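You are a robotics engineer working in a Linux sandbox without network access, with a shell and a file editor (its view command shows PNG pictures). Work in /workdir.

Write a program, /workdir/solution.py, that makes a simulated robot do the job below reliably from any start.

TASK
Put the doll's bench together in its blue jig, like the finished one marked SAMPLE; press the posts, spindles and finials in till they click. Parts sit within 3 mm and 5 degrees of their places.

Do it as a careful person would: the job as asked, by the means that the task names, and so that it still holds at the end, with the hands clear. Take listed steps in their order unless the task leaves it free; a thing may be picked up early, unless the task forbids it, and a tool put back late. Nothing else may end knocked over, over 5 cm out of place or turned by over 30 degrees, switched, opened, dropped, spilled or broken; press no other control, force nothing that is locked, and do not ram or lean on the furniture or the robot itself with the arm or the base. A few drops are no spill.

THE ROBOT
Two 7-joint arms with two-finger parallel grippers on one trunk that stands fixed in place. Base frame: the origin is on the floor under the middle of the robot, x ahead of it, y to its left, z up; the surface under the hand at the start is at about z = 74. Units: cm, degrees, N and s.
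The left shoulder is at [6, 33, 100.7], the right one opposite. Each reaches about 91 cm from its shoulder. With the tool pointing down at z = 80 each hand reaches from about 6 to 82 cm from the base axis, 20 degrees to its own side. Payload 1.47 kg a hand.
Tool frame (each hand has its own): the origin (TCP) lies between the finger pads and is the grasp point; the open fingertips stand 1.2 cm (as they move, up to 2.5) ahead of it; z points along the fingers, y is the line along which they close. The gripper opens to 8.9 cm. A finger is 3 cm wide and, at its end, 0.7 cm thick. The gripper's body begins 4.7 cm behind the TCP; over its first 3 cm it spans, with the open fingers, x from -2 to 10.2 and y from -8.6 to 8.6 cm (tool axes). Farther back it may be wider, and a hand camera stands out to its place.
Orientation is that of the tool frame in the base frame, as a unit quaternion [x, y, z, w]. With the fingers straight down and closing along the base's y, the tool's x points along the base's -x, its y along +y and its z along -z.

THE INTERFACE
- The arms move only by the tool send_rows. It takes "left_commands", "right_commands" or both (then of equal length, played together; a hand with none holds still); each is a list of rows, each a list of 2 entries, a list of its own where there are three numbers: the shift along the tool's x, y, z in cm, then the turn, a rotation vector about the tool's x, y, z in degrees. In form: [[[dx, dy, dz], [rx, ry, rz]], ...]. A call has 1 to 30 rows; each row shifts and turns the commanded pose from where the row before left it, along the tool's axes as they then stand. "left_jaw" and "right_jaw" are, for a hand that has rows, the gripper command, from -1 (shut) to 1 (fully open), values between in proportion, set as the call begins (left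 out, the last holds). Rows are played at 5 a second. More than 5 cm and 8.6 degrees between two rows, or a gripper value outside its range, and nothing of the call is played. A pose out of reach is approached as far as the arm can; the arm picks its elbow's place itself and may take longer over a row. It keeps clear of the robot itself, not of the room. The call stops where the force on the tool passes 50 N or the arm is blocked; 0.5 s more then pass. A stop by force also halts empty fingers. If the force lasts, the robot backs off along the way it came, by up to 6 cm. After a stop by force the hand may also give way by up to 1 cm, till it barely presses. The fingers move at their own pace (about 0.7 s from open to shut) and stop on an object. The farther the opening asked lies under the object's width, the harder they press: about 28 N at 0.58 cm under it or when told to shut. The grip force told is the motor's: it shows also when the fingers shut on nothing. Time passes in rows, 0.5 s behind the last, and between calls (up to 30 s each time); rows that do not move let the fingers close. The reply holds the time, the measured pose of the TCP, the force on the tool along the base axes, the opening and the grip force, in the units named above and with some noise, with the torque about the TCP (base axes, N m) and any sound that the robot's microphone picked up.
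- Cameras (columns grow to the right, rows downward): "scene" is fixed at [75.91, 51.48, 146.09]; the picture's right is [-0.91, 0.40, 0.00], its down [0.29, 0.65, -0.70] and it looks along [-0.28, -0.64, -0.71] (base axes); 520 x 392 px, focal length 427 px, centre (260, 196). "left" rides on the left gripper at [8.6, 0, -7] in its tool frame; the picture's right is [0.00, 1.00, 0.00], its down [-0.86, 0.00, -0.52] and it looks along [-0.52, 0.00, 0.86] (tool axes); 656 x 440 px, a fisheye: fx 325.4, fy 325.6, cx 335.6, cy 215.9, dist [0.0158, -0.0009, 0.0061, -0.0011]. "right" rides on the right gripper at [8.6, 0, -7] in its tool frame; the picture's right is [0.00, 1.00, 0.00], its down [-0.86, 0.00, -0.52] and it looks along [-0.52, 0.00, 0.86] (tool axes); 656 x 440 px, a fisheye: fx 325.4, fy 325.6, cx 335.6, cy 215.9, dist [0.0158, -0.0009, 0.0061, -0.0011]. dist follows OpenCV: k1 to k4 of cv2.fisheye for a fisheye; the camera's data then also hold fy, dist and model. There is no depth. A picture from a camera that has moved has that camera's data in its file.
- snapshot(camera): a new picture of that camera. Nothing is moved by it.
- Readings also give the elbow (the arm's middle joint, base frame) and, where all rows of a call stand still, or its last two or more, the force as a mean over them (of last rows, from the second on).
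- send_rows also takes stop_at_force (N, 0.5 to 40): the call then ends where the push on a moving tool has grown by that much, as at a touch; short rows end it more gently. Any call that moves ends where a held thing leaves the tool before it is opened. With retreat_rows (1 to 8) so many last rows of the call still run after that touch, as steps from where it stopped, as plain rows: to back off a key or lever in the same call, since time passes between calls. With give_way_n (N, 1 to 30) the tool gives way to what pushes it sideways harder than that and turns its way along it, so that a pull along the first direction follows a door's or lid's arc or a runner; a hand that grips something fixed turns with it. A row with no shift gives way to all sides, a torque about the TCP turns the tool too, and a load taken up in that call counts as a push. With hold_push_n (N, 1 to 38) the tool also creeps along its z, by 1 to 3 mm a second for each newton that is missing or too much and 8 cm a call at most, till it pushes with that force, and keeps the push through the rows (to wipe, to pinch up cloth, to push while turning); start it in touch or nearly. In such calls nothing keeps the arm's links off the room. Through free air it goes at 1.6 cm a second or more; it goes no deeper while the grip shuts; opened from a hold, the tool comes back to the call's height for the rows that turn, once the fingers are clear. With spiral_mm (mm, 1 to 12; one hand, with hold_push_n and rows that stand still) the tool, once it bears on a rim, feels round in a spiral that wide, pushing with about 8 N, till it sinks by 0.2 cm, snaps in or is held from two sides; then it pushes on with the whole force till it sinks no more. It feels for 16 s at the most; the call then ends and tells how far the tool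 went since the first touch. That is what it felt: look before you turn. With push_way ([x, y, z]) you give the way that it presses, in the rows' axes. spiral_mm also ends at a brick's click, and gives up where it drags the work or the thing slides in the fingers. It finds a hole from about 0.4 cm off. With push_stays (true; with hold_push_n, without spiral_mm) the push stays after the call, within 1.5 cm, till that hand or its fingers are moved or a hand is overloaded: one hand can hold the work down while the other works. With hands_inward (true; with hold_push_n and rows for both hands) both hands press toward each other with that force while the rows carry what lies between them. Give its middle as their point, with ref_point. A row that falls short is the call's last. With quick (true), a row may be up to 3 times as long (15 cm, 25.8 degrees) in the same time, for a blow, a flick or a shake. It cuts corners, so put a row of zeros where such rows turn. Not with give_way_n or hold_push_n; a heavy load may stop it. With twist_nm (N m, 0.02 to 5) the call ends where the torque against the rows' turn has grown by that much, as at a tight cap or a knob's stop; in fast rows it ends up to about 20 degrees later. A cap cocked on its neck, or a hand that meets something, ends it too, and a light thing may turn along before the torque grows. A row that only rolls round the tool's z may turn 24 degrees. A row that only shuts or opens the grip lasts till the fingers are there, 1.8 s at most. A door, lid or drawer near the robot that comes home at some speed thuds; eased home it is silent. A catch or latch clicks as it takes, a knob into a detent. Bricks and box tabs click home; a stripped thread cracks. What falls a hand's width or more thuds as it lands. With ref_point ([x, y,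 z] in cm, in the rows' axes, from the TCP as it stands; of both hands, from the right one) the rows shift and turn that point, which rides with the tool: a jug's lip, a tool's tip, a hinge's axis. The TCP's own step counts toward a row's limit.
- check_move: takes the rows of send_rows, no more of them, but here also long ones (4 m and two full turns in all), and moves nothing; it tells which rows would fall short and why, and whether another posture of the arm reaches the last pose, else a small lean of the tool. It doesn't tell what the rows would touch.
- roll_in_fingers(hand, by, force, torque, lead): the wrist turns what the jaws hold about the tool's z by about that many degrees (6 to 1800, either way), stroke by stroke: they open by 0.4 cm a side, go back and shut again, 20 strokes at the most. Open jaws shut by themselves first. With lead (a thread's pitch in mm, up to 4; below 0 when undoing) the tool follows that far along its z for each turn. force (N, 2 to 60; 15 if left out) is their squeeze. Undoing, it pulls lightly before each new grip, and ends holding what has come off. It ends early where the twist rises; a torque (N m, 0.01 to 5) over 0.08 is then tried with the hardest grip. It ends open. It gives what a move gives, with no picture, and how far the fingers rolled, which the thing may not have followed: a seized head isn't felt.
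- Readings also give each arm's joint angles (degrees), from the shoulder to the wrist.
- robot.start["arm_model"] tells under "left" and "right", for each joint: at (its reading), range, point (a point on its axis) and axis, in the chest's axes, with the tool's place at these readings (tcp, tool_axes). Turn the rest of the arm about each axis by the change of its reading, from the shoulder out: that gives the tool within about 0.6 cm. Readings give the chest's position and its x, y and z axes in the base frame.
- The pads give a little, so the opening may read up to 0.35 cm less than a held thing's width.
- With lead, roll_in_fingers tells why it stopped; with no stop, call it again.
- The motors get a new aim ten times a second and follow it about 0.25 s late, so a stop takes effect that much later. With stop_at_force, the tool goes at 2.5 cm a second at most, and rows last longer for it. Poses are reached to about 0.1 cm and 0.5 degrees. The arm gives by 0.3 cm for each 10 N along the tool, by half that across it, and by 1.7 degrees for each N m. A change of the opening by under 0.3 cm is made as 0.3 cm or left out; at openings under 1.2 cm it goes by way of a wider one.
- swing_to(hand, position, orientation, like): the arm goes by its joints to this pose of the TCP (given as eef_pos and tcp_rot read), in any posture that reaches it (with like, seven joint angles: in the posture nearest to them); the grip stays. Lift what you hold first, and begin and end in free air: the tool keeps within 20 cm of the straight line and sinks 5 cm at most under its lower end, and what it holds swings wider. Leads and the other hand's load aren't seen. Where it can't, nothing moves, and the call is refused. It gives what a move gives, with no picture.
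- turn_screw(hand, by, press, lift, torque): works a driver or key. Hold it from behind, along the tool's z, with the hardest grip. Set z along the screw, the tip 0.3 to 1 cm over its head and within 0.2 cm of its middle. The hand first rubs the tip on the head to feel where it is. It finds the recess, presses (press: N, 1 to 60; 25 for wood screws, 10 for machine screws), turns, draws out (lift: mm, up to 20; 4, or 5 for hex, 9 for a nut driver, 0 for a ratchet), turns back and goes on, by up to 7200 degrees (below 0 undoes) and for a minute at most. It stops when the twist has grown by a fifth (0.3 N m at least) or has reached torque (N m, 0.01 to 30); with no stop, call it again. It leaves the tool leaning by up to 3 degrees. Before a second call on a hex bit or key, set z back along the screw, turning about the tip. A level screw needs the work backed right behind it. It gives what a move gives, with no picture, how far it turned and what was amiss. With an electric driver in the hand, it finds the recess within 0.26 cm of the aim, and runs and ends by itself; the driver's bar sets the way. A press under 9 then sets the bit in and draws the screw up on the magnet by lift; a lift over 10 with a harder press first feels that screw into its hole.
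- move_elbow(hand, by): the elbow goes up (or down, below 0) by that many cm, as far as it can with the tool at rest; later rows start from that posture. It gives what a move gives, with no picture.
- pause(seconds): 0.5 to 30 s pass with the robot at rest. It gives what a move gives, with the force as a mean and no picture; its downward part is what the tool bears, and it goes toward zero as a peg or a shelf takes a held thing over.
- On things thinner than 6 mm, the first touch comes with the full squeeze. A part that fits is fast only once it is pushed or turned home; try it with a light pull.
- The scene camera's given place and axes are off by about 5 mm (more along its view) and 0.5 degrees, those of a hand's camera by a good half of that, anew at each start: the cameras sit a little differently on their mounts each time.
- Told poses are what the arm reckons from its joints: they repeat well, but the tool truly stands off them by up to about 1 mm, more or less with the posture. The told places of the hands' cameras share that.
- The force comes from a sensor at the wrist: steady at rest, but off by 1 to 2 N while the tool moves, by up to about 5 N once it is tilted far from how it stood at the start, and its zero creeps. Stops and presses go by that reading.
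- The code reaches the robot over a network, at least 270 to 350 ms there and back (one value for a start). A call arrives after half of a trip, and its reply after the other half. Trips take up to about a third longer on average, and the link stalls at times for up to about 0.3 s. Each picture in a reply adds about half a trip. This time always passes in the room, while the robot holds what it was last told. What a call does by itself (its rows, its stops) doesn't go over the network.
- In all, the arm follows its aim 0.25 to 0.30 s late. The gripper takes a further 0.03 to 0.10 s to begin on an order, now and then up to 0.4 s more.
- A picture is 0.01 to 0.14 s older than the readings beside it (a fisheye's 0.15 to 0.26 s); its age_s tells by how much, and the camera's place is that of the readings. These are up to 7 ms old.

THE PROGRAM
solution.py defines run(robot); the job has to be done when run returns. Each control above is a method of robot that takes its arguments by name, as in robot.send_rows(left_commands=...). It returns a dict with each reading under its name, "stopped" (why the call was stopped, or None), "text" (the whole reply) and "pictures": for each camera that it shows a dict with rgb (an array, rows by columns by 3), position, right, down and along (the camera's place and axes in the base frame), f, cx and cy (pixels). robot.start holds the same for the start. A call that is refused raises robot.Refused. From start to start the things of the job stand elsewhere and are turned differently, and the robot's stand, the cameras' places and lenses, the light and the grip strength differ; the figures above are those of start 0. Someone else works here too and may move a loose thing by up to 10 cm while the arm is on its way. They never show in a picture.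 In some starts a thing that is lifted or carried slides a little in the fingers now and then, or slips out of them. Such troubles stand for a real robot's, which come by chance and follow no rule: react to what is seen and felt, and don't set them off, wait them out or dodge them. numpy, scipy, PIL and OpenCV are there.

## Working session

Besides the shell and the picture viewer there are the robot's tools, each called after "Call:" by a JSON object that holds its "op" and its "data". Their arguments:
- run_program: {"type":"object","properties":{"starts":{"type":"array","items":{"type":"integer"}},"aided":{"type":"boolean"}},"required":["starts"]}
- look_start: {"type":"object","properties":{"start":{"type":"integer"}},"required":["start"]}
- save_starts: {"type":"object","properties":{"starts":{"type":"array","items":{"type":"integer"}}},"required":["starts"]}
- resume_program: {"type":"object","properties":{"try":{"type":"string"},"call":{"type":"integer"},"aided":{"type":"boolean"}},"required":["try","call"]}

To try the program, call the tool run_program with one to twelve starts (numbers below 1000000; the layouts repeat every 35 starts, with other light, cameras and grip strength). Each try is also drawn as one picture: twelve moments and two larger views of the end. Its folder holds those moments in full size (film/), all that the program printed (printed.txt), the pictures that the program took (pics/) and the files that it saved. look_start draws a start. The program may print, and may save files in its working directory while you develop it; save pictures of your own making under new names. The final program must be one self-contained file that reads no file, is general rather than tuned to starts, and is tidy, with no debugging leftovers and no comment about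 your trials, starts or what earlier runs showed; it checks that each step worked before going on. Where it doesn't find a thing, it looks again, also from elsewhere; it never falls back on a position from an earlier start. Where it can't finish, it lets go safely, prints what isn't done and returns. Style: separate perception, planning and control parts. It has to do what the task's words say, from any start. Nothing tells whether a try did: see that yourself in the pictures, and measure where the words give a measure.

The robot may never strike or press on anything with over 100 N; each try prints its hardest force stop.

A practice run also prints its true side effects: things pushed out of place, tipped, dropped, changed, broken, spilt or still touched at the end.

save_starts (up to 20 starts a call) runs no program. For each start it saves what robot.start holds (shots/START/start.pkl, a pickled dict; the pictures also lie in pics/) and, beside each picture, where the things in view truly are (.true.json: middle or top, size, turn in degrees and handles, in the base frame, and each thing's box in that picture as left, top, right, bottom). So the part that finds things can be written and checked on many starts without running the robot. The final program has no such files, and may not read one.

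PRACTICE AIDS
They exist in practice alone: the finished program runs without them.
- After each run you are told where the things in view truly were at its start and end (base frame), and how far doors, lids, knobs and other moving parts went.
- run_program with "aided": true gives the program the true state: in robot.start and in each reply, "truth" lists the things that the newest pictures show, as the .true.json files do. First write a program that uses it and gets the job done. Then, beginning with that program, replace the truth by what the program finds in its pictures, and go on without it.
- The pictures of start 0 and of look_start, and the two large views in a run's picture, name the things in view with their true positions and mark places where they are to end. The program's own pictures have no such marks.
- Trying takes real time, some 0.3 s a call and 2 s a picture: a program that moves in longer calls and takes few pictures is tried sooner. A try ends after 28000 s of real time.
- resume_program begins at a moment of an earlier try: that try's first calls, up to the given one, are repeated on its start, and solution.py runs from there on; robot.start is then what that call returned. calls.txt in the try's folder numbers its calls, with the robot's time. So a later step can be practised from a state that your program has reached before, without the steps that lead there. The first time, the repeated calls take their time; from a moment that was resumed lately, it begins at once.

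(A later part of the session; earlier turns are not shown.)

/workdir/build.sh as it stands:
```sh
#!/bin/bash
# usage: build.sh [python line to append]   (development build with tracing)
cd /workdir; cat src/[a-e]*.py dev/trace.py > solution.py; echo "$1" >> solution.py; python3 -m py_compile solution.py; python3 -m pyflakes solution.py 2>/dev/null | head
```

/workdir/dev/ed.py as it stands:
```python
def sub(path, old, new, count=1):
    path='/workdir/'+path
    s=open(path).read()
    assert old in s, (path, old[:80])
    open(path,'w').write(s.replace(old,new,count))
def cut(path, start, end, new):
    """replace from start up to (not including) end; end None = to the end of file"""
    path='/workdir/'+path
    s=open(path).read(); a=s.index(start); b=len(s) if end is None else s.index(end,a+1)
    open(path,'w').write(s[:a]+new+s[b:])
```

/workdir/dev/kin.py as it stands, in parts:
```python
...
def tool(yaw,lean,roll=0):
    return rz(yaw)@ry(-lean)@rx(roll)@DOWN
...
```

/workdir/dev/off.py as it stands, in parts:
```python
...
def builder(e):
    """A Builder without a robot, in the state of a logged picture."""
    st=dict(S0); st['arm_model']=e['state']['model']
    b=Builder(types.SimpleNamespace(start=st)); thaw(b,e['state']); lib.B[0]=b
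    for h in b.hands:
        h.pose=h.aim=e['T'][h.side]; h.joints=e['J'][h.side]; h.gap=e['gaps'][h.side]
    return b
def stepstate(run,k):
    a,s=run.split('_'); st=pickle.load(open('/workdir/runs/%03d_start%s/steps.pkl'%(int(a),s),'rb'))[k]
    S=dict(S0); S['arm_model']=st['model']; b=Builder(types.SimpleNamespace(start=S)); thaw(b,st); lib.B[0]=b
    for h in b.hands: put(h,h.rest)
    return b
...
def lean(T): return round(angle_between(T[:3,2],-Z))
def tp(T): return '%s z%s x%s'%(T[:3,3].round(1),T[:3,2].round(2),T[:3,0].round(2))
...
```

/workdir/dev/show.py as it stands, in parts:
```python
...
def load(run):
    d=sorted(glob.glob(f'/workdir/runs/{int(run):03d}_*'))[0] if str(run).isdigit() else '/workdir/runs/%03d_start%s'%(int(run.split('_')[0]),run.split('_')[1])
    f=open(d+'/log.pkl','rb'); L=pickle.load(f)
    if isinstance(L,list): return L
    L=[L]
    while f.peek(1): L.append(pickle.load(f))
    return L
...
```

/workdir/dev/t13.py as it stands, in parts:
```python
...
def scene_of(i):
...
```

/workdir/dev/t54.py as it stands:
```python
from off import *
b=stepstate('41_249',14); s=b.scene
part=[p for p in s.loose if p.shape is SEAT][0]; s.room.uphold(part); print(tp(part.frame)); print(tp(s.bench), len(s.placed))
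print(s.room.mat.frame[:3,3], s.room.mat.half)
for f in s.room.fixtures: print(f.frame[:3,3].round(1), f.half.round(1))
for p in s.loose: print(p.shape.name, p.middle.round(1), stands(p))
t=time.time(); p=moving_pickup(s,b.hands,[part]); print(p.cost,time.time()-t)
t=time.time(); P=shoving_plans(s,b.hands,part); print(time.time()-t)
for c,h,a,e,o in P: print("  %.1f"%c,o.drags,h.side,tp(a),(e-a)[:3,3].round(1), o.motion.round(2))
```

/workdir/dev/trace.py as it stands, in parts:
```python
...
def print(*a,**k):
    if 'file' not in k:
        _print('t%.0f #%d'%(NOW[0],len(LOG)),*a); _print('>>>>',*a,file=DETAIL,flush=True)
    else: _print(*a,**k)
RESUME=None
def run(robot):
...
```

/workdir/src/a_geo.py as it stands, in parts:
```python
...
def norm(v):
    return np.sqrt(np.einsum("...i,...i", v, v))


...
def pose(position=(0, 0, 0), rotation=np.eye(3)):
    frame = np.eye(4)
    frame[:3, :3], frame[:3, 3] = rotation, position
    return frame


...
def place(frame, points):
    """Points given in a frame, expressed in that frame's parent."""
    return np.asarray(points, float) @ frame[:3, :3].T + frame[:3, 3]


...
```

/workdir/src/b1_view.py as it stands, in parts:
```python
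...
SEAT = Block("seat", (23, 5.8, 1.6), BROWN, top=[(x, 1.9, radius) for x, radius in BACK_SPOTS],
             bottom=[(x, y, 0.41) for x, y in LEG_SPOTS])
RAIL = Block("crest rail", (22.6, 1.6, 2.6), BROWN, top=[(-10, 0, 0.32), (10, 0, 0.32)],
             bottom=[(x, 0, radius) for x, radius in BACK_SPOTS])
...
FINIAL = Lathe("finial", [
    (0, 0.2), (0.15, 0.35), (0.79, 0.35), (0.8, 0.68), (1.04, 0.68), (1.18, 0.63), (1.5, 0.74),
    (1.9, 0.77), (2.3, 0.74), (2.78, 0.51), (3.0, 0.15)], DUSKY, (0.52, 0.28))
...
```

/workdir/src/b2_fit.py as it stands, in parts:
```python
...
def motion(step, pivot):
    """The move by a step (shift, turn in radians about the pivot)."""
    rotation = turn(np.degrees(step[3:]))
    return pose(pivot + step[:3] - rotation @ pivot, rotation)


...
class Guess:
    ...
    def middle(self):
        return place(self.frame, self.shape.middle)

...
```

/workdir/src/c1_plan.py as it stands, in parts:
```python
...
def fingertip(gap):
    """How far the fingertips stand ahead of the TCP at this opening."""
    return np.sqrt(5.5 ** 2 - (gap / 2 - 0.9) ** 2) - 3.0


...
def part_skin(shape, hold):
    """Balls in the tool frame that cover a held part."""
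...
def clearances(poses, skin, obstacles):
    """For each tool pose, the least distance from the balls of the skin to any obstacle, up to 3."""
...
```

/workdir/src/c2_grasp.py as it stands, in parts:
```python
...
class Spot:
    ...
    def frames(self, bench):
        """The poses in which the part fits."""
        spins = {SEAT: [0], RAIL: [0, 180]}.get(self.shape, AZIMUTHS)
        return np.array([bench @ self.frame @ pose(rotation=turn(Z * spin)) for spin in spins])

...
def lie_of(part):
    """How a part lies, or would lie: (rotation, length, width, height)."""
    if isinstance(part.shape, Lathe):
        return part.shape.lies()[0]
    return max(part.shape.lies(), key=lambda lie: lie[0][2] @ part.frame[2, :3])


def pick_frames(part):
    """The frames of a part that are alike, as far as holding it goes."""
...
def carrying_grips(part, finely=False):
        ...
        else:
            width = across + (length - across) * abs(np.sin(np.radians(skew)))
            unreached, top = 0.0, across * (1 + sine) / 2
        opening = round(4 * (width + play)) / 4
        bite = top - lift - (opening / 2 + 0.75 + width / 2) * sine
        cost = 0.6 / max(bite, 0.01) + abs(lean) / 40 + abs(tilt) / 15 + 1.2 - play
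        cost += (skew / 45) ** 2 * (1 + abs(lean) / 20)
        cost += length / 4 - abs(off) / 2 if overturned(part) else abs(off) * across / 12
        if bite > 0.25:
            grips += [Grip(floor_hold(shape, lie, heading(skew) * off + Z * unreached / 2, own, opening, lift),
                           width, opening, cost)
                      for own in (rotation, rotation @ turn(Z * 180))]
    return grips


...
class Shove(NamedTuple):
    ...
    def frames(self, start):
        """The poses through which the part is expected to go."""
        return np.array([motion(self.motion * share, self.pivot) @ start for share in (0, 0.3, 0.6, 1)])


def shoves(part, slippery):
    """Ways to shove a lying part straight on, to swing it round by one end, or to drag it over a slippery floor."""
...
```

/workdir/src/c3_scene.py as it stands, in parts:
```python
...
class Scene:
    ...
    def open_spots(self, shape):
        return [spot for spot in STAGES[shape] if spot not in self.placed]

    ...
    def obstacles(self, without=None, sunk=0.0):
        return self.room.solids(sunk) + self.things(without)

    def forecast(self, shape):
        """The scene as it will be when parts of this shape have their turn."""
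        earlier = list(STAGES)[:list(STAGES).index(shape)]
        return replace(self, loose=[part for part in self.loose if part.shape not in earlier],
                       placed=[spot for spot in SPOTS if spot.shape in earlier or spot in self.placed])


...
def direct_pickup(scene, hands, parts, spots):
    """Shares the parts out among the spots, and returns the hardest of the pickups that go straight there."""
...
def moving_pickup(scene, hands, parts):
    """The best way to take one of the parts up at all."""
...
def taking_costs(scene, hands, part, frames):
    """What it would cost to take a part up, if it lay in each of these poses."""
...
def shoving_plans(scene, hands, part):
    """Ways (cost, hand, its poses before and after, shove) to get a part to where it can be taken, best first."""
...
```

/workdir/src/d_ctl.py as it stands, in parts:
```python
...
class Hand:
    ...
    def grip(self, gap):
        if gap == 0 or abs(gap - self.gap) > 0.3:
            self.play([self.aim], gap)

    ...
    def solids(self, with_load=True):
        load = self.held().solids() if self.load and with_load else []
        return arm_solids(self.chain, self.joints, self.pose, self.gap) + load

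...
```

```bash
cd /workdir && for d in runs/0{2[5-9],3,4}*; do if [ -f $d/printed.txt ]; then echo "$(basename $d): $(grep -c 'slipped' $d/printed.txt) [$(grep slipped $d/printed.txt | sed -E 's/.*the (.*) slipped.*/\1/' | tr '\n' ',')] $(grep -E 'Not done|put together' $d/printed.txt | cut -c1-70)"; fi; done | grep -v ': 0 \[\] t[0-9]* #[0-9]* The bench' | head -70
```

```text
025_start5: 0 [] 
026_start78: 3 [seat,post,crest rail,] t2207 #267 The bench is put together.
026_start80: 1 [leg,] t2078 #466 Not done: leg not in place, seat not in place, post not in 
026_start85: 3 [leg,seat,finial,] t1822 #220 The bench is put together.
026_start86: 1 [leg,] t2092 #466 Not done: leg not in place, seat not in place, post not in 
026_start91: 4 [leg,leg,post,spindle,] t2484 #377 Not done: spindle not in place, crest rail not in place, fi
026_start92: 2 [seat,spindle,] t2674 #416 Not done: crest rail not in place, finial not in place, fin
027_start115: 4 [post,post,spindle,finial,] t3128 #377 Not done: finial not in place
027_start121: 1 [seat,] t1997 #339 Not done: seat not in place, post not in place, post not in
027_start122: 2 [leg,post,] 
027_start126: 1 [seat,] 
027_start127: 3 [leg,crest rail,finial,] t2157 #203 The bench is put together.
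027_start132: 1 [seat,] 
028_start143: 0 [] t217 #24 Not done: leg not in place, leg not in place, leg not in plac
028_start147: 0 [] t1281 #145 Not done: finial not clicked in
029_start149: 1 [post,] t1739 #183 The bench is put together.
029_start153: 1 [spindle,] t1674 #185 The bench is put together.
029_start159: 1 [seat,] t1553 #195 The bench is put together.
030_start160: 1 [leg,] t1509 #179 The bench is put together.
030_start164: 1 [seat,] t1505 #169 The bench is put together.
030_start165: 1 [post,] t1436 #158 The bench is put together.
030_start170: 1 [spindle,] t1644 #198 The bench is put together.
031_start170: 0 [] 
032_start170: 0 [] 
033_start171: 0 [] The bench is put together.
033_start172: 1 [spindle,] The bench is put together.
033_start174: 0 [] The bench is put together.
033_start175: 1 [spindle,] The bench is put together.
033_start183: 0 [] Not done: finial not in place
033_start185: 0 [] The bench is put together.
035_start191: 0 [] t4223 #718 Not done: crest rail not in place, finial not in place, fin
035_start226: 0 [] t4173 #722 Not done: crest rail not in place, finial not in place, fin
037_start121: 0 [] t557 #79 Not done: leg not in place, seat not in place, post not in pl
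037_start191: 0 [] t497 #63 Not done: leg not in place, seat not in place, post not in pl
037_start226: 0 [] t489 #63 Not done: leg not in place, seat not in place, post not in pl
037_start51: 0 [] t424 #54 Not done: seat not in place, post not in place, post not in p
038_start121: 0 [] t463 #65 Not done: leg not in place, leg not in place, leg not in plac
038_start191: 0 [] t495 #68 Not done: leg not in place, leg not in place, leg not in plac
038_start51: 0 [] t480 #65 Not done: leg not in place, leg not in place, leg not in plac
039_start191: 0 [] 
040_start121: 0 [] t388 #53 Not done: leg not in place, leg not in place, leg not in plac
040_start191: 0 [] t397 #53 Not done: leg not in place, leg not in place, leg not in plac
040_start51: 0 [] t437 #66 Not done: leg not in place, leg not in place, leg not in plac
040_start86: 0 [] t403 #53 Not done: leg not in place, leg not in place, leg not in plac
041_start249: 1 [seat,] t3733 #661 Not done: seat not in place, post not in place, post not in
042_start249: 1 [post,] t1452 #157 The bench is put together.
042_start256: 2 [leg,crest rail,] t2652 #464 Not done: finial not in place
```

```bash
cd /workdir/dev && cat > t56.py <<'EOF'
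from t13 import *
for i in eval(sys.argv[1]):
    sc=scene_of(i); out=''
    for p in sc.loose:
        if p.shape is FINIAL:
            f=sc.forecast(FINIAL)
            near=min(clearances([p.frame],part_skin(FINIAL,pose()),[replace(s,radius=s.radius+6) for s in o.solids()])[0]+6 for o in sc.loose if isinstance(o.shape,Block))
            out+=' | %s near %.1f dir %.1f later %.1f now %.1f'%(p.middle[:2].round(0),near,direct_pickup(f,H,[p],sc.open_spots(FINIAL)).cost,moving_pickup(f,H,[p]).cost,moving_pickup(sc,H,[p]).cost)
    print(i,out,flush=True)
EOF
(OMP_NUM_THREADS=1 python3 t56.py "range(0,18)" > /tmp/a.txt &  OMP_NUM_THREADS=1 python3 t56.py "range(18,35)" > /tmp/b.txt; wait); cat /tmp/a.txt /tmp/b.txt
```

```text
0  | [ 56. -40.] near 9.0 dir inf later 1.8 now 1.8 | [ 49. -17.] near 5.7 dir 0.9 later 1.4 now 1.4
1  | [ 70. -32.] near 9.0 dir 0.9 later 1.6 now 1.7 | [ 78. -29.] near 9.0 dir 3.4 later 2.6 now 2.7
2  | [ 79. -29.] near 9.0 dir 2.8 later 1.8 now 1.8 | [ 64. -18.] near 9.0 dir 1.3 later 1.9 now 4.4
3  | [ 78. -14.] near 9.0 dir inf later 2.5 now 3.2 | [ 57. -28.] near 9.0 dir inf later 2.6 now 2.6
4  | [ 78. -11.] near 3.2 dir inf later 6.6 now 2.8 | [ 52. -13.] near 9.0 dir 1.0 later 1.5 now 1.3
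5  | [ 43. -13.] near 7.8 dir 0.8 later 1.3 now 1.3 | [ 50. -28.] near 9.0 dir 1.2 later 1.4 now 1.4
6  | [ 51. -34.] near 9.0 dir 1.1 later 1.4 now 1.4 | [ 56. -31.] near 9.0 dir inf later 2.1 now 2.1
7  | [ 67. -34.] near 9.0 dir 1.1 later 1.4 now 2.5 | [ 61. -48.] near 9.0 dir 1.1 later 1.3 now 1.3
8  | [69. -1.] near 8.7 dir inf later inf now 2.1 | [ 58. -30.] near 9.0 dir 0.9 later 1.5 now 1.7
9  | [ 64. -33.] near 9.0 dir 0.8 later 1.4 now 1.7 | [ 82. -34.] near 9.0 dir inf later 3.5 now 3.8
10  | [ 72. -49.] near 9.0 dir 1.3 later 1.6 now 1.6 | [ 63. -19.] near 9.0 dir 1.3 later 1.7 now 2.4
11  | [ 79. -19.] near 2.5 dir 4.3 later 2.3 now 2.6 | [ 57. -23.] near 9.0 dir inf later 4.4 now 6.7
12  | [ 66. -23.] near 7.3 dir 2.7 later 3.7 now 1.7 | [ 57. -35.] near 9.0 dir inf later 4.3 now 4.3
13  | [ 82. -30.] near 9.0 dir inf later 3.2 now 3.3 | [ 65. -17.] near 9.0 dir 0.9 later 1.4 now 1.7
14  | [ 60. -31.] near 7.9 dir 1.1 later 1.4 now 1.4 | [57.  1.] near 3.5 dir 1.6 later 1.7 now 1.4
15  | [ 71. -39.] near 9.0 dir 1.0 later 1.4 now 1.6 | [83. -9.] near 9.0 dir inf later 7.0 now 2.7
16  | [ 63. -34.] near 9.0 dir 1.1 later 1.4 now 1.6 | [45. -6.] near 9.0 dir 1.0 later 1.4 now 1.4
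17  | [ 66. -32.] near 9.0 dir 0.9 later 1.4 now 1.7 | [ 66. -22.] near 9.0 dir 1.0 later 1.5 now 2.4
18  | [ 58. -17.] near 9.0 dir 1.3 later 1.4 now 1.7 | [ 49. -31.] near 9.0 dir 0.9 later 1.4 now 1.4
19  | [46. -2.] near 5.3 dir inf later 1.6 now 1.6 | [ 54. -10.] near 9.0 dir 0.8 later 1.4 now 1.4
20  | [ 53. -23.] near 9.0 dir 0.9 later 1.4 now 1.4 | [ 71. -30.] near 9.0 dir 1.7 later 2.0 now 2.0
21  | [78. -8.] near 6.0 dir inf later inf now 2.5 | [ 64. -28.] near 9.0 dir inf later 1.4 now 1.7
22  | [ 75. -32.] near 9.0 dir inf later 1.8 now 2.5 | [85. -8.] near 2.6 dir inf later 3.1 now 5.4
23  | [64. -8.] near 9.0 dir inf later 3.0 now 1.6 | [ 67. -31.] near 9.0 dir 1.0 later 1.5 now 1.7
24  | [ 48. -14.] near 4.9 dir 3.4 later 2.0 now 2.0 | [ 52. -26.] near 9.0 dir 1.0 later 1.5 now 1.5
25  | [ 49. -11.] near 9.0 dir 1.4 later 1.6 now 1.3 | [ 48. -20.] near 9.0 dir 1.1 later 1.3 now 1.3
26  | [46. -2.] near 6.1 dir 1.1 later 1.5 now 1.5 | [ 58. -36.] near 9.0 dir 1.0 later 1.5 now 1.5
27  | [58. -9.] near 9.0 dir inf later 1.4 now 1.7 | [ 64. -21.] near 6.5 dir 1.3 later 1.6 now 2.3
28  | [ 53. -10.] near 5.2 dir 1.1 later 1.4 now 1.3 | [48. -8.] near 1.5 dir 2.1 later 1.7 now 4.4
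29  | [43.  9.] near 6.4 dir 0.9 later 1.4 now 1.4 | [ 74. -22.] near 9.0 dir 1.6 later 1.8 now 2.3
30  | [50.  6.] near 9.0 dir 1.4 later 1.5 now 1.3 | [ 74. -34.] near 9.0 dir 1.3 later 1.7 now 2.6
31  | [76. 15.] near 1.6 dir inf later 5.1 now 3.1 | [49. -5.] near 6.1 dir 1.0 later 1.3 now 1.3
32  | [ 44. -23.] near 9.0 dir 1.0 later 1.4 now 1.4 | [ 51. -13.] near 3.4 dir 0.9 later 1.4 now 1.4
33  | [44. -6.] near 9.0 dir 0.8 later 1.4 now 1.4 | [54. -5.] near 9.0 dir 0.9 later 1.4 now 1.3
34  | [ 62. -52.] near 9.0 dir 0.9 later 1.6 now 1.6 | [ 61. -29.] near 9.0 dir 0.8 later 1.4 now 1.5
```

```bash
cd /workdir && awk '$2>=640 && $2<=652' runs/041_start249/calls.txt; sed -n 70,90p dev/trace.py | cut -c1-200; ./build.sh; sed -i "s#^RESUME=None#RESUME=('/workdir/runs/041_start249',14,7)#" solution.py; grep -n '^RESUME' solution.py
```

```text
267 640.1 s snapshot
268 642.5 s send_rows
269 642.9 s snapshot
270 645.5 s send_rows
271 651.9 s send_rows
                if RESUME[2]<50: return
            except Setback as e:
                print('Setback:',e)
                if RESUME[2]<50: return
                b.work()
        else: b.work()
        b.finish()
    except Exception: traceback.print_exc(file=sys.stdout)
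    finally:
        import resource; print('real %.0f cpu %.0f MB %.0f'%(_time.time()-t0,_time.process_time()-c0,resource.getrusage(0).ru_maxrss/1024))
2650:RESUME=('/workdir/runs/041_start249',14,7)
```

Call:
{"op": "resume_program", "data": {"try": "041_start249", "call": 270, "aided": true}}

```text
start 249: the program ran to its end; ended at 847 s after 80 calls; force stops 0; side effects: none; picture: runs/043_start249/film.png
truly, at the start (base frame, cm): blue leg jig middle [62.5, -8.0, 76.7], turned -90.0 degrees; doll bench leg middle [55.0, 24.2, 79.4], turned -90.0 degrees; doll bench leg middle [55.0, 19.8, 79.4], turned -90.0 degrees; doll bench leg middle [55.0, 15.4, 79.4], turned -90.0 degrees; doll bench leg middle [55.0, 11.0, 79.4], turned -90.0 degrees; doll bench seat middle [74.5, 5.1, 75.8], turned -93.0 degrees; crest rail middle [75.3, -32.2, 76.3], turned -67.0 degrees; pale back spindle middle [68.0, -25.5, 79.6], turned -90.0 degrees; pale back spindle middle [68.0, -29.9, 79.6], turned -90.0 degrees; pale back spindle middle [68.0, -34.3, 79.6], turned -90.0 degrees; pale back spindle middle [68.0, -38.7, 79.6], turned -90.0 degrees; pale back spindle middle [68.0, -43.1, 79.6], turned -90.0 degrees; thick back post middle [68.0, 21.0, 79.6], turned -90.0 degrees; thick back post middle [68.0, 15.0, 79.6], turned -90.0 degrees; acorn finial middle [77.5, -11.3, 75.7], turned -53.0 degrees; acorn finial middle [51.6, -13.4, 75.7], turned 34.0 degrees
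truly, at the end (base frame, cm): blue leg jig middle [62.0, -2.1, 76.7], turned -88.0 degrees; doll bench leg middle [59.8, 5.8, 79.9], turned -43.0 degrees; doll bench leg middle [63.4, 6.0, 79.8], turned 17.0 degrees; doll bench leg middle [60.5, -10.2, 79.8], turned -178.0 degrees; doll bench leg middle [64.1, -10.0, 79.8], turned -89.0 degrees; doll bench seat middle [69.9, 2.3, 75.8], turned -82.0 degrees; crest rail middle [75.3, -32.2, 76.3], turned -67.0 degrees; pale back spindle middle [68.0, -25.5, 79.6], turned -90.0 degrees; pale back spindle middle [68.0, -29.9, 79.6], turned -90.0 degrees; pale back spindle middle [68.0, -34.3, 79.6], turned -90.0 degrees; pale back spindle middle [68.0, -38.7, 79.6], turned -90.0 degrees; pale back spindle middle [68.0, -43.1, 79.6], turned -90.0 degrees; thick back post middle [37.9, -11.9, 74.8], turned 180.0 degrees; acorn finial middle [42.2, 6.4, 74.8], turned 135.0 degrees; acorn finial middle [51.6, -13.4, 75.7], turned 34.0 degrees; doll bench parts board middle [64.0, -8.0, 75.3], turned -90.0 degrees
t846 #25 Setback: the fingers did not shut on the seat as they should
t846 #25 real 140 cpu 15 MB 214
```

```bash
cd /workdir && grep -v picture runs/043_start249/detail.txt | cut -c1-260 | awk '/^SHOVE/{c=14} /^PICK/{c=0} {if(c>0||$0!~/^      /){print; c--}}' | head -50; tail -14 runs/043_start249/detail.txt | cut -c1-220
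```

```text
STEP 0 t0.0
  refit study moved [-0.04 -0.02  0.04] turn 180.0 sup 0.89 n400
SHOVE  seat [70.6 -0.4 75.9] right cost 13.3 lean 15 [ 69.6 -14.7  77.8] [3.3 9.  0. ]
      r t676.0 n1 p[70.75 -4.19 85.57] e[0.04 0.01 0.07] a[ 0.1 -0.1 -0. ] F[0.  0.2 0.5] g0.00 [-1.0]  
      r t679.8 n14 p[ 69.63 -14.63  81.31] e[ 0.01  0.07 -0.02] a[-0.1  0.1  0.2] F[-0.2  0.3  0.4] g0.00   
      r t683.2 n12 p[ 69.68 -14.65  77.89] e[0.06 0.05 0.06] a[-0.1 -0.   0. ] F[-0.2  0.4  0.5] g0.00 [3.5]  
      r t686.8 n20 p[ 71.78 -10.68  77.87] e[-1.13 -5.    0.04] a[-0.7 -0.2 -0.4] F[-0.1 -1.7  0.4] g0.00 [10] row 13 (right hand): F; row's line, as far along as the tool got 
      r t687.9 n1 p[ 72.11 -11.28  77.95] e[ 0.5  -0.13  0.08] a[-0.6 -0.1 -0.2] F[0.4 0.6 0.8] g0.00   
      r t690.3 n7 p[ 72.18 -11.31  81.5 ] e[ 0.07 -0.03  0.05] a[ 0.1  0.  -0.2] F[-0.3  0.3  0.3] g0.00 [12]  
      r t695.4 n19 p[ 55.97 -55.11 100.58] e[-0.02 -0.12 -0.11] a[ 0.2  0.1 -0.2] F[-0.1  0.5  0. ] g0.00   
      l t697.6 n6 p[43.67 44.5  97.11] e[ 0.01 -0.    0.  ] a[-0.1 -0.2  0.1] F[ 0.1 -0.3  1. ] g8.88   
      l t701.5 n7 p[45.36 28.37 97.14] e[-0.14  0.03  0.03] a[0.4 0.2 0.1] F[0.1 0.  0.9] g8.88   
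      l t704.3 n6 p[45.43 11.32 97.1 ] e[-0.07 -0.02 -0.01] a[-0.3  0.  -0.3] F[0.  0.1 0.9] g8.88   
      l t707.8 n8 p[71.46 11.49 97.17] e[-0.04  0.15  0.06] a[ 0.1  0.1 -0.3] F[ 0.1 -0.2  0.8] g8.88   
      l t711.6 n11 p[ 83.87  14.75 100.46] e[ 0.05  0.02 -0.01] a[-0.   0.2  0.3] F[ 0.3 -0.3  1.3] g8.88   
      l t714.5 n6 p[69.13 25.27 97.05] e[-0.03 -0.03 -0.06] a[ 0.1 -0.5  0.1] F[ 0.2 -0.4  1. ] g8.88   
SURVEY jig [62.43 -2.   76.78] yaw -90.1 tilt 0.2 mat [64.25 -7.7 ] [84.1 33.4] racks [([97.0, -10.0], [26.4, 10.4]), ([97.0, -10.0], [23.4, 6.2]), ([92.0, -11.0], [12.0, 1.2]), ([68.0, -34.0], [19.6, 2.0]), ([55.0, 18.0], [16.2, 2.5]), ([68.0, 18.0], [8.1, 2.
    seat [71.5  2.4 75.9] 0.95 | post [68.  21.  79.6] 0.98 | post [68.  15.  79.6] 0.96 | spin [ 67.9 -29.9  79.7] 0.92 | spin [ 67.9 -34.3  79.7] 0.90 | spin [ 67.9 -43.1  79.7] 0.90 | spin [ 67.9 -38.7  79.7] 0.88 | spin [ 67.9 -25.5  79.7] 0.84 | cres [ 75
STEP 1 t746.6
  refit study moved [-0.02  0.   -0.01] turn 180.0 sup 0.88 n446
PICK t771 ('post', 'left', array([68. , 15. , 79.6]), 'cost 0.6 lean 25', None)
  refit recheck moved [-0.01  0.05  0.01] turn 0.1 sup 0.95 n146
STEP 2 t785.7
PUT [ 38.   -16.45  74.79] yaw 90.0 tilt 90.0 4.6
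STEP 3 t803.2
PICK t803 ('seat', 'left', array([71.4,  2.4, 75.8]), 'cost 2.7 lean 0', None)
  refit study moved [-0.    0.02 -0.01] turn 180.0 sup 0.94 n407
PICK t827 ('seat', 'left', array([71.4,  2.4, 75.8]), 'cost 7.4 lean 31', None)
  refit recheck moved [ 0.01 -0.01  0.03] turn 0.1 sup 1.00 n97
>>>> Setback: the fingers did not shut on the seat as they should
>>>> real 140 cpu 15 MB 214
      picture 23 study left
  refit study moved [-0.    0.02 -0.01] turn 180.0 sup 0.94 n407
PICK t827 ('seat', 'left', array([71.4,  2.4, 75.8]), 'cost 7.4 lean 31', None)
      l t829.4 n1 p[71.43 10.08 88.66] e[0.08 0.01 0.11] a[ 0.1 -0.1 -0.1] F[0.  0.1 0.5] g6.76 [0.5168539325842696]  
      l t835.9 n26 p[71.7  10.74 81.87] e[ 0.09 -0.05  0.12] a[-0.1 -0.3  0.1] F[0.  0.2 0.2] g6.76   
      picture 24 recheck left
  refit recheck moved [ 0.01 -0.01  0.03] turn 0.1 sup 1.00 n97
      l t837.9 n2 p[71.64 10.78 81.26] e[ 0.02  0.   -0.01] a[-0.1  0.1  0.1] F[0.  0.3 0.2] g6.76   
      l t841.2 n10 p[71.62 10.9  78.5 ] e[0.   0.12 0.23] a[0.  0.2 0. ] F[-0.1  0.7  0.7] g6.81 [3.5] row 10 (left hand): F; row's line, as far along as the tool got 
      l t842.5 n1 p[71.56 11.01 78.61] e[-0.06  0.11  0.03] a[-0.1 -0.1  0.1] F[0.  0.3 0.2] g6.76   
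      l t844.3 n1 p[71.89 11.13 79.29] e[0.27 0.23 0.71] a[-0.  -0.4 -0.1] F[ 5.  -0.2  0.6] g2.53 [-1.0] row 1 (left hand): the held thing left the tool; the commanded pose is now the measured one 
      l t846.5 n1 p[71.93 11.23 79.49] e[0.04 0.1  0.2 ] a[ 0.1 -0.1  0. ] F[-0.1  0.2  0.1] g6.67 [0.5168539325842696]  
>>>> Setback: the fingers did not shut on the seat as they should
>>>> real 140 cpu 15 MB 214
```

View /workdir/runs/043_start249/film.png

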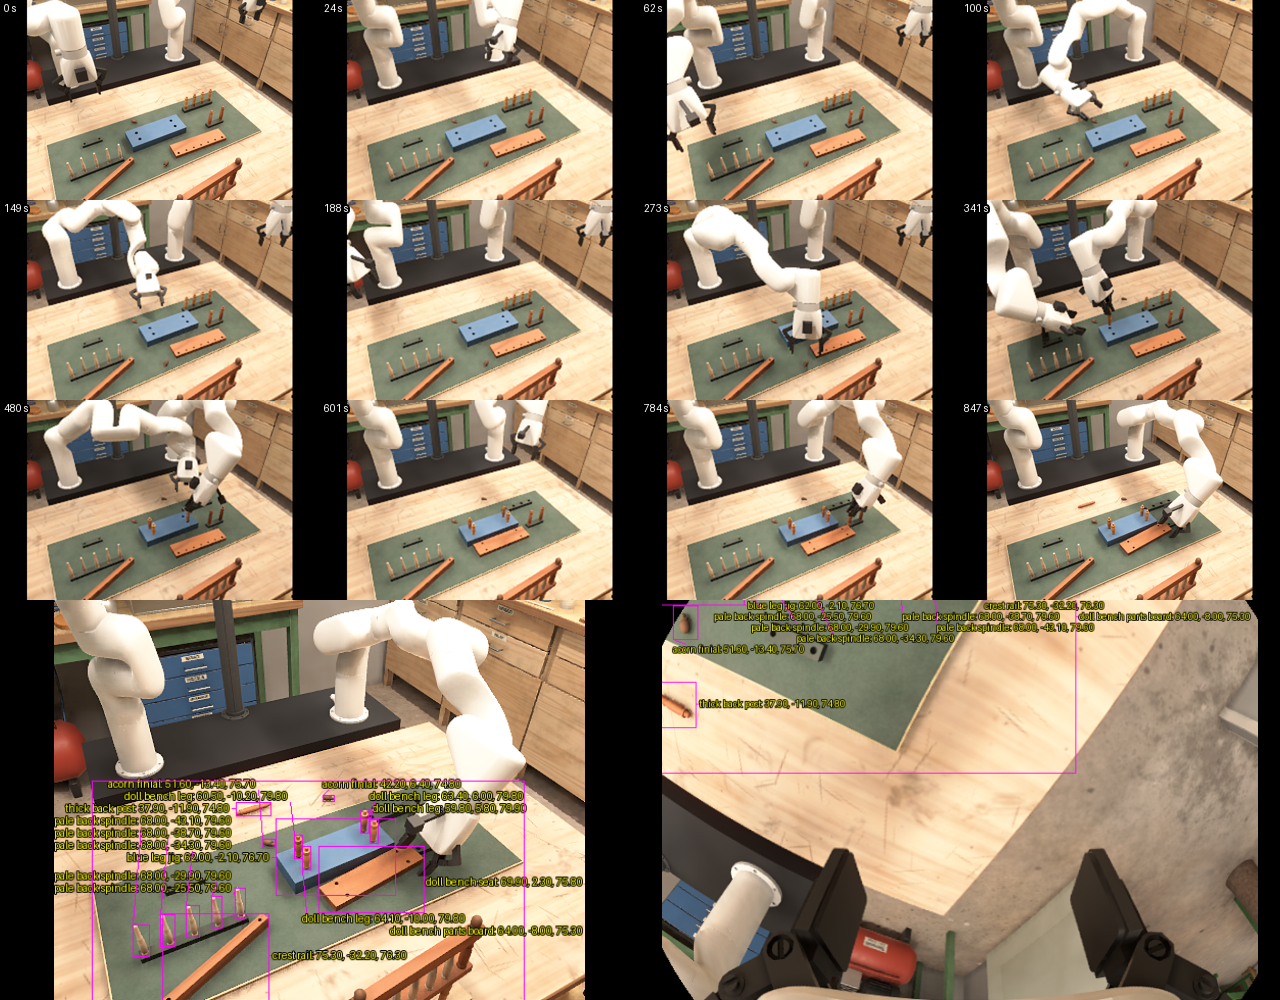

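```bash
cd /workdir/dev && grep -hE '^PICK.*(seat|crest).*cost ([4-9]|[1-9][0-9])\.' -A12 ../runs/0{29,3,4}*/detail.txt | grep -E '^PICK|>>>>|\[-1.0\]' | cut -c1-150 | head -70; cat > t57.py <<'EOF'
from off import *
def info(p):
    lie=lie_of(p.part); up=p.tool[2,:3]; o=p.grip.opening
    c=[place(p.tool,[x,y*p.grip.width/2,fingertip(p.grip.width)])[2] for y in(-1,1) for x in(-1.55,1.55)]
    top=p.part.middle[2]+lie[3]/2
    return 'cost %.1f grip %.1f tilt %.0f lean %d bites %.2f %.2f'%(p.cost,p.grip.cost,np.degrees(np.arcsin(abs(up[1]))),lean(p.tool),top-min(c[:2]),top-min(c[2:]))
if __name__=='__main__':
  for run,shape in (('43_249',SEAT),('41_261',RAIL),('40_191',RAIL),('40_121',RAIL),('40_51',RAIL),('40_86',RAIL)):
    L=load(run)
    for i,e in enumerate(L[:60]):
        if e['tag']=='recheck':
            b=builder(e); h=[h for h in b.hands if h.side==e['cam']][0]
            P=[p for p in b.scene.loose if p.shape is shape and norm(p.middle-h.pose[:3,3])<14]
            if P:
                p=moving_pickup(b.scene,[h],P)
                if p and norm(p.tool[:2,3]-h.pose[:2,3])<1: print(run,i,info(p))
EOF
OMP_NUM_THREADS=1 python3 t57.py
```

```text
PICK t1124 ('crest rail', 'right', array([84. , -2.8, 76.3]), 'cost 4.0 lean 42', 12)
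PICK t1141 ('crest rail', 'right', array([84. , -2.8, 76.3]), 'cost 4.0 lean 42', 12)
      r t1156.7 n1 p[80.84 -8.1  78.16] e[-0.16 -0.25 -0.15] a[ 0.1 -0.1 -0.1] F[0.6 1.  0.4] g1.59 [-1.0]  
PICK t152 ('crest rail', 'left', array([84.7,  7.2, 76.3]), 'cost 5.2 lean 31', None)
PICK t169 ('crest rail', 'left', array([84.7,  7.2, 76.3]), 'cost 5.3 lean 33', None)
      l t186.9 n1 p[83.52  6.75 78.74] e[ 0.05 -0.05  0.12] a[ 0.1 -0.1  0.2] F[ 0.4 -0.5  2.9] g1.60 [-1.0]  
PICK t1142 ('crest rail', 'left', array([78.5,  7.9, 76.3]), 'cost 4.8 lean 42', 12)
PICK t1152 ('crest rail', 'left', array([78.6,  7.9, 76.3]), 'cost 3.7 lean 15', None)
PICK t1133 ('crest rail', 'right', array([77.5, -2.8, 76.4]), 'cost 4.0 lean 33', None)
PICK t1154 ('crest rail', 'right', array([77.6, -2.8, 76.3]), 'cost 3.9 lean 34', None)
PICK t2882 ('crest rail', 'left', array([81.8,  0.3, 75.7]), 'cost 6.8 lean 33', None)
>>>> Setback: the crest rail is no longer where it was seen
PICK t1084 ('crest rail', 'right', array([79.2, -3. , 76.3]), 'cost 4.2 lean 25', None)
PICK t1101 ('crest rail', 'right', array([79.1, -3. , 76.3]), 'cost 4.2 lean 25', None)
      r t1112.5 n1 p[78.48 -2.67 78.59] e[ 0.2  -0.06  0.09] a[ 0.  -0.  -0.1] F[0.1 0.6 1.4] g1.60 [-1.0]  
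PICK t246 ('crest rail', 'right', array([84. , -9.4, 74.9]), 'cost 10.7 lean 43', None)
PICK t272 ('crest rail', 'right', array([84. , -9.4, 74.9]), 'cost 11.1 lean 52', None)
      r t283.3 n1 p[83.97 -6.71 78.31] e[ 0.33 -0.1   0.77] a[ 0.2 -0.6 -0.4] F[-0.9  0.6  0.3] g0.00 [-1.0]  
>>>> Setback: the fingers did not shut on the crest rail as they should
PICK t341 ('crest rail', 'right', array([84.5, -9.4, 74.8]), 'cost 11.6 lean 35', None)
PICK t371 ('crest rail', 'right', array([84.5, -9.4, 74.8]), 'cost 11.5 lean 35', None)
      r t385.7 n1 p[84.   -8.13 77.92] e[0.14 0.01 0.28] a[-0.1 -0.2  0.1] F[-1.   0.5  3.1] g2.68 [-1.0]  
PICK t280 ('crest rail', 'right', array([84. , -9.3, 74.8]), 'cost 11.1 lean 52', None)
PICK t296 ('crest rail', 'right', array([83.9, -9.3, 74.8]), 'cost 11.1 lean 52', None)
      r t311.5 n1 p[84.24 -6.8  78.81] e[ 0.64 -0.27  1.28] a[-0.  -1.  -0.2] F[ 0.3  0.5 -0.2] g0.00 [-1.0]  
>>>> Setback: the fingers did not shut on the crest rail as they should
PICK t372 ('crest rail', 'right', array([84.2, -9.3, 74.7]), 'cost 13.2 lean 43', None)
PICK t394 ('crest rail', 'right', array([84.2, -9.3, 74.8]), 'cost 13.2 lean 43', None)
      r t404.5 n1 p[83.8  -7.34 77.91] e[0.13 0.01 0.28] a[ 0.2 -0.2 -0. ] F[0.4 1.1 3. ] g2.67 [-1.0]  
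PICK t257 ('crest rail', 'right', array([83.9, -9.5, 74.7]), 'cost 10.7 lean 43', None)
PICK t279 ('crest rail', 'right', array([83.9, -9.4, 74.8]), 'cost 10.7 lean 43', None)
      r t290.4 n1 p[84.   -6.08 78.12] e[0.38 0.07 0.56] a[ 0.2 -0.4 -0.3] F[-0.3 -2.3  4.6] g0.00 [-1.0]  
>>>> Setback: the fingers did not shut on the crest rail as they should
PICK t348 ('crest rail', 'right', array([85.3, -9.6, 74.9]), 'cost 13.7 lean 47', None)
PICK t372 ('crest rail', 'right', array([85.3, -9.7, 74.7]), 'cost 13.7 lean 47', None)
      r t385.9 n1 p[ 84.43 -10.45  77.72] e[ 0.08 -0.03  0.33] a[ 0.1 -0.1 -0. ] F[ 0.7 -1.8  3.1] g2.68 [-1.0]  
PICK t245 ('crest rail', 'right', array([ 85.3, -12.5,  74.8]), 'cost 9.4 lean 33', None)
PICK t266 ('crest rail', 'right', array([ 85.3, -12.6,  74.8]), 'cost 9.4 lean 33', None)
      r t278.6 n1 p[ 83.93 -16.01  77.88] e[ 0.   -0.01  0.31] a[ 0.1 -0.   0.2] F[-0.6  0.7  2.9] g2.64 [-1.0]  
PICK t255 ('crest rail', 'right', array([ 85.3, -12.5,  74.7]), 'cost 9.5 lean 33', None)
PICK t280 ('crest rail', 'right', array([ 85.2, -12.5,  74.8]), 'cost 9.5 lean 33', None)
      r t292.7 n1 p[ 83.97 -15.89  77.89] e[0.13 0.04 0.35] a[ 0.  -0.1  0. ] F[0.5 0.6 2.6] g2.67 [-1.0]  
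PICK t250 ('crest rail', 'right', array([ 85.1, -12.5,  74.8]), 'cost 9.8 lean 33', None)
PICK t272 Pickup(cost=inf, hand=None, part=None, grip=None, tool=None, spot=None)
PICK t358 ('crest rail', 'right', array([ 85.1, -23.2,  74.8]), 'cost 11.1 lean 33', None)
PICK t378 ('crest rail', 'right', array([ 85.1, -23.2,  74.7]), 'cost 11.2 lean 33', None)
      r t390.0 n1 p[ 84.49 -23.35  77.83] e[ 0.08 -0.05  0.34] a[ 0.  -0.3 -0.1] F[ 0.8 -1.7  3. ] g2.64 [-1.0]  
PICK t263 ('crest rail', 'right', array([ 85.1, -12.5,  74.8]), 'cost 9.8 lean 33', None)
PICK t284 ('crest rail', 'right', array([ 85.1, -12.4,  74.9]), 'cost 9.8 lean 33', None)
      r t296.7 n1 p[ 83.94 -15.25  77.79] e[0.02 0.05 0.2 ] a[ 0.4  0.1 -0.5] F[-0.3  1.4  3.1] g2.65 [-1.0]  
PICK t173 ('crest rail', 'right', array([88.5, -8. , 75.3]), 'cost 7.5 lean 41', None)
PICK t189 ('crest rail', 'right', array([88.5, -8. , 75.2]), 'cost 7.5 lean 41', None)
      r t202.4 n1 p[ 86.71 -11.33  78.68] e[0.11 0.05 0.41] a[-0.2 -0.4  0.1] F[ 0.8 -0.1  2. ] g1.63 [-1.0]  
PICK t250 ('crest rail', 'right', array([ 85.3, -12.4,  74.7]), 'cost 9.5 lean 33', None)
PICK t272 ('crest rail', 'right', array([ 85.3, -12.4,  74.8]), 'cost 9.5 lean 33', None)
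      r t284.5 n1 p[ 83.91 -15.86  77.78] e[0.05 0.02 0.28] a[ 0.  -0.1 -0.3] F[0.5 0.2 2.6] g2.66 [-1.0]  
PICK t1106 ('crest rail', 'right', array([ 81. , -14.6,  76.3]), 'cost 4.4 lean 22', None)
PICK t1126 ('crest rail', 'right', array([ 80.9, -14.6,  76.3]), 'cost 4.4 lean 21', None)
      r t1138.5 n1 p[ 80.54 -14.92  78.74] e[0.14 0.03 0.26] a[ 0.1 -0.4 -0.1] F[ 1.9 -1.   3.7] g1.60 [-1.0]  
PICK t827 ('seat', 'left', array([71.4,  2.4, 75.8]), 'cost 7.4 lean 31', None)
      l t844.3 n1 p[71.89 11.13 79.29] e[0.27 0.23 0.71] a[-0.  -0.4 -0.1] F[ 5.  -0.2  0.6] g2.53 [-1.0] row 1 (left hand): the held thing left the t
>>>> Setback: the fingers did not shut on the seat as they should
>>>> real 140 cpu 15 MB 214
43_249 24 cost 7.4 grip 5.8 tilt 10 lean 31 bites 1.46 0.42
41_261 44 cost 9.5 grip 7.4 tilt 15 lean 33 bites 0.52 1.25
40_191 44 cost 9.5 grip 7.4 tilt 15 lean 33 bites 0.52 1.25
40_121 44 cost 9.4 grip 7.4 tilt 15 lean 33 bites 0.52 1.25
40_86 44 cost 9.8 grip 7.8 tilt 15 lean 33 bites 0.52 1.25
```

```bash
cd /workdir/dev && cat > /tmp/e1.py <<'EOF'
from ed import *
sub('src/c2_grasp.py','''        if bite > 0.25:''','''        if bite > (0.4 if isinstance(shape, Block) else 0.25):''')
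sub('src/c2_grasp.py','''for share in (0, 0.3, 0.6, 1)])''','''for share in np.linspace(0, 1, 12)])''')
EOF
PYTHONPATH=. python3 /tmp/e1.py; cd ..; ./build.sh; cd dev; OMP_NUM_THREADS=1 python3 t54.py | tail -8; OMP_NUM_THREADS=1 python3 t57.py
```

```text
finial [ 51.5 -13.4  75.8] False
inf 0.2803971767425537
4.429529190063477
  13.9 False left [71.7 13.1 77.8] z[-0.   -0.26 -0.97] x[ 1. -0.  0.] [-0.  -9.6  0. ] [-0.01 -9.    0.    0.    0.    0.  ]
  16.6 False right [ 71.1 -14.2  77.9] z[ 0.16  0.06 -0.98] x[0.93 0.34 0.17] [-1.1  2.9  0. ] [-0.85  2.35  0.    0.    0.    0.  ]
  24.4 False right [ 69.7 -14.7  77.8] z[ 0.09  0.24 -0.97] x[ 0.94 -0.34 -0.  ] [1.1 2.9 0. ] [0.86 2.35 0.   0.   0.   0.  ]
  24.5 False right [ 70.7 -13.9  77.8] z[ 0.    0.26 -0.97] x[ 1. -0. -0.] [0.  3.1 0. ] [0.  2.5 0.  0.  0.  0. ]
  24.9 False left [71.5 13.4 77.7] z[ 0.  0. -1.] x[ 0.94 -0.34  0.  ] [-1.1 -2.9  0. ] [-0.86 -2.35  0.    0.    0.    0.  ]
41_261 44 cost 9.5 grip 7.4 tilt 15 lean 33 bites 0.52 1.25
40_191 44 cost 9.5 grip 7.4 tilt 15 lean 33 bites 0.52 1.25
40_121 44 cost 9.4 grip 7.4 tilt 15 lean 33 bites 0.52 1.25
40_86 44 cost 9.8 grip 7.8 tilt 15 lean 33 bites 0.52 1.25
```

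```bash
cd /workdir && ./build.sh; sed -i "s#^RESUME=None#RESUME=('/workdir/runs/041_start249',14,6)#" solution.py; grep -n '^RESUME' solution.py
```

```text
2650:RESUME=('/workdir/runs/041_start249',14,6)
```

Call:
{"op": "resume_program", "data": {"try": "041_start249", "call": 270, "aided": true}}

```text
start 249: the program ran to its end; ended at 773 s after 52 calls; force stops 0; side effects: none; picture: runs/044_start249/film.png
truly, at the start (base frame, cm): blue leg jig middle [62.5, -8.0, 76.7], turned -90.0 degrees; doll bench leg middle [55.0, 24.2, 79.4], turned -90.0 degrees; doll bench leg middle [55.0, 19.8, 79.4], turned -90.0 degrees; doll bench leg middle [55.0, 15.4, 79.4], turned -90.0 degrees; doll bench leg middle [55.0, 11.0, 79.4], turned -90.0 degrees; doll bench seat middle [74.5, 5.1, 75.8], turned -93.0 degrees; crest rail middle [75.3, -32.2, 76.3], turned -67.0 degrees; pale back spindle middle [68.0, -25.5, 79.6], turned -90.0 degrees; pale back spindle middle [68.0, -29.9, 79.6], turned -90.0 degrees; pale back spindle middle [68.0, -34.3, 79.6], turned -90.0 degrees; pale back spindle middle [68.0, -38.7, 79.6], turned -90.0 degrees; pale back spindle middle [68.0, -43.1, 79.6], turned -90.0 degrees; thick back post middle [68.0, 21.0, 79.6], turned -90.0 degrees; thick back post middle [68.0, 15.0, 79.6], turned -90.0 degrees; acorn finial middle [77.5, -11.3, 75.7], turned -53.0 degrees; acorn finial middle [51.6, -13.4, 75.7], turned 34.0 degrees
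truly, at the end (base frame, cm): blue leg jig middle [62.5, -2.0, 76.7], turned -90.0 degrees; doll bench leg middle [60.7, 6.0, 79.8], turned -45.0 degrees; doll bench leg middle [64.3, 6.0, 79.8], turned 15.0 degrees; doll bench leg middle [60.7, -9.9, 79.8], turned 180.0 degrees; doll bench leg middle [64.3, -10.0, 79.8], turned -92.0 degrees; doll bench seat middle [70.5, 1.4, 75.8], turned -91.0 degrees; crest rail middle [75.3, -32.2, 76.3], turned -67.0 degrees; pale back spindle middle [68.0, -25.5, 79.6], turned -90.0 degrees; pale back spindle middle [68.0, -29.9, 79.6], turned -90.0 degrees; pale back spindle middle [68.0, -34.3, 79.6], turned -90.0 degrees; pale back spindle middle [68.0, -38.7, 79.6], turned -90.0 degrees; pale back spindle middle [68.0, -43.1, 79.6], turned -90.0 degrees; thick back post middle [68.0, 21.0, 79.6], turned -90.0 degrees; thick back post middle [68.0, 15.0, 79.6], turned -90.0 degrees; acorn finial middle [42.2, 6.4, 74.8], turned 135.0 degrees; acorn finial middle [51.6, -13.4, 75.7], turned 34.0 degrees
t772 #20 Setback: no seat was found that can be got at
t772 #20 real 89 cpu 13 MB 215
```

```bash
cd /workdir && grep -v picture runs/044_start249/detail.txt | cut -c1-200 | awk '/^SHOVE/{c=8} /^PICK/{c=0} {if(c>0||$0!~/^      /){print; c--}}' | head -50; cd dev; cat > t58.py <<'EOF'
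from off import *
import itertools
def report(b):
    s=b.scene; part=[p for p in s.loose if p.shape is SEAT][0]; print(tp(part.frame),tp(s.bench))
    start, skin = pick_frames(part)[0], part_skin(part.shape, pose())
    fixed = replace(s, loose=list(filter(stands, s.loose))).obstacles(sunk=0.45)
    for o in shoves(part,False):
        room=clearances(o.frames(start),skin,fixed)
        print(o.way.round(2),o.stroke,o.motion[5].round(2),room[0].round(2),room.min().round(2), taking_costs(s,b.hands,part,o.frames(start)[-1:]).round(1) if room.min()>-0.6 else '')
    for c,h,a,e,o in shoving_plans(s,b.hands,part): print("  %.1f"%c,o.drags,h.side,tp(a),(e-a)[:3,3].round(1), o.motion.round(2))
report(stepstate('44_249',1))
EOF
OMP_NUM_THREADS=1 python3 t58.py
```

```text
STEP 0 t0.0
  refit study moved [-0.03 -0.04  0.04] turn 0.2 sup 0.85 n400
SHOVE  seat [70.7 -0.4 75.9] right cost 16.5 lean 10 [ 71.1 -14.3  77.9] [-1.1  2.9  0. ]
      r t675.3 n1 p[70.71 -4.09 85.63] e[0.   0.   0.01] a[0. 0. 0.] F[-0.2  0.2  0.2] g0.00 [-1.0]  
      r t680.1 n19 p[ 71.16 -14.28  81.48] e[ 0.03 -0.    0.06] a[ 0.  -0.2 -0.2] F[ 0.  -0.1  0.7] g0.00   
      r t683.5 n12 p[ 71.13 -14.29  77.9 ] e[ 0.   -0.01 -0.02] a[ 0.1 -0.1  0.2] F[-0.2  0.5  0.3] g0.00 [3.5]  
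      r t685.8 n7 p[ 70.11 -11.47  78.2 ] e[ 0.04 -0.1   0.28] a[-0.1 -0.  -0. ] F[-0.3 -3.   5. ] g0.00 [10]  
      r t687.2 n1 p[ 70.22 -11.94  78.18] e[-0.06 -0.   -0.02] a[0.1 0.2 0.1] F[-0.4  0.6  0.3] g0.00   
      r t689.5 n7 p[ 70.27 -11.97  81.65] e[ 0.05 -0.03 -0.03] a[0. 0. 0.] F[-0.1  0.4  0. ] g0.00 [12]  
      r t694.4 n19 p[ 55.97 -54.94 100.72] e[-0.02  0.05  0.03] a[-0.1 -0.1  0. ] F[-0.2  0.2  0.4] g0.00   
SURVEY jig [62.44 -2.02 76.77] yaw -90.1 tilt 0.1 mat [64.25 -7.7 ] [84.1 33.4] racks [([97.0, -10.0], [26.4, 10.4]), ([97.0, -10.0], [23.4, 6.2]), ([92.0, -11.0], [12.0, 1.2]), ([68.0, -34.0], [19.6,
    seat [70.5  1.4 75.8] 0.99 | post [68.  21.  79.6] 1.00 | post [68.  15.  79.6] 0.97 | spin [ 67.9 -29.9  79.7] 0.98 | spin [ 67.9 -38.7  79.7] 0.95 | spin [ 67.9 -43.1  79.7] 0.91 | spin [ 67.9 -
STEP 1 t748.8
  refit study moved [0.01 0.02 0.04] turn 0.3 sup 0.91 n411
>>>> Setback: no seat was found that can be got at
>>>> real 89 cpu 13 MB 215
[70.5  1.4 75.8] z[-0. -0. -1.] x[-0.02 -1.    0.  ] [62.4 -2.  76.8] z[0. 0. 1.] x[-0. -1.  0.]
[-0.36 -0.93  0.  ] 2.5 0.0 0.38 -0.53 [inf]
[-0.36 -0.93  0.  ] 5 0.0 0.38 -1.38 
[-0.36 -0.93  0.  ] 9 0.0 0.38 -1.56 
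[-0.02 -1.    0.  ] 2.5 0.0 0.38 0.33 [inf]
[-0.02 -1.    0.  ] 5 0.0 0.38 0.3 [inf]
[-0.02 -1.    0.  ] 9 0.0 0.38 0.29 [0.9]
[ 0.32 -0.95  0.  ] 2.5 0.0 0.38 0.38 [inf]
[ 0.32 -0.95  0.  ] 5 0.0 0.38 0.38 [1.5]
[ 0.32 -0.95  0.  ] 9 0.0 0.38 0.38 [0.7]
[ 1.   -0.02  0.  ] 2.5 0.0 0.38 0.38 [0.9]
[ 1.   -0.02  0.  ] 2.5 -0.18 0.38 -0.61 
[ 1.   -0.02  0.  ] 2.5 0.18 0.38 0.24 [1.3]
[ 1.   -0.02  0.  ] 5 0.0 0.38 0.38 [1.4]
[ 1.   -0.02  0.  ] 5 -0.35 0.38 -1.43 
[ 1.   -0.02  0.  ] 5 0.35 0.38 -0.24 [1.1]
[ 1.   -0.02  0.  ] 9 0.0 0.38 0.38 [inf]
[ 1.   -0.02  0.  ] 9 -0.58 0.38 -1.53 
[ 1.   -0.02  0.  ] 9 0.58 0.38 -0.69 
[0.36 0.93 0.  ] 2.5 0.0 0.38 -0.52 [inf]
[0.36 0.93 0.  ] 5 0.0 0.38 -0.52 [1.1]
[0.36 0.93 0.  ] 9 0.0 0.38 -0.52 [1.5]
[0.02 1.   0.  ] 2.5 0.0 0.38 -0.79 
[0.02 1.   0.  ] 5 0.0 0.38 -0.79 
[0.02 1.   0.  ] 9 0.0 0.38 -0.78 
[-0.32  0.95  0.  ] 2.5 0.0 0.38 -0.61 
[-0.32  0.95  0.  ] 5 0.0 0.38 -1.23 
[-0.32  0.95  0.  ] 9 0.0 0.38 -1.56 
[-1.    0.02  0.  ] 2.5 0.0 0.38 -1.56 
[-1.    0.02  0.  ] 2.5 0.18 0.38 -1.44 
[-1.    0.02  0.  ] 2.5 -0.18 0.38 -1.54 
[-1.    0.02  0.  ] 5 0.0 0.38 -1.56 
[-1.    0.02  0.  ] 5 0.35 0.38 -1.56 
[-1.    0.02  0.  ] 5 -0.35 0.38 -1.55 
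[-1.    0.02  0.  ] 9 0.0 0.38 -1.56 
[-1.    0.02  0.  ] 9 0.58 0.38 -1.56 
[-1.    0.02  0.  ] 9 -0.58 0.38 -1.55 
```

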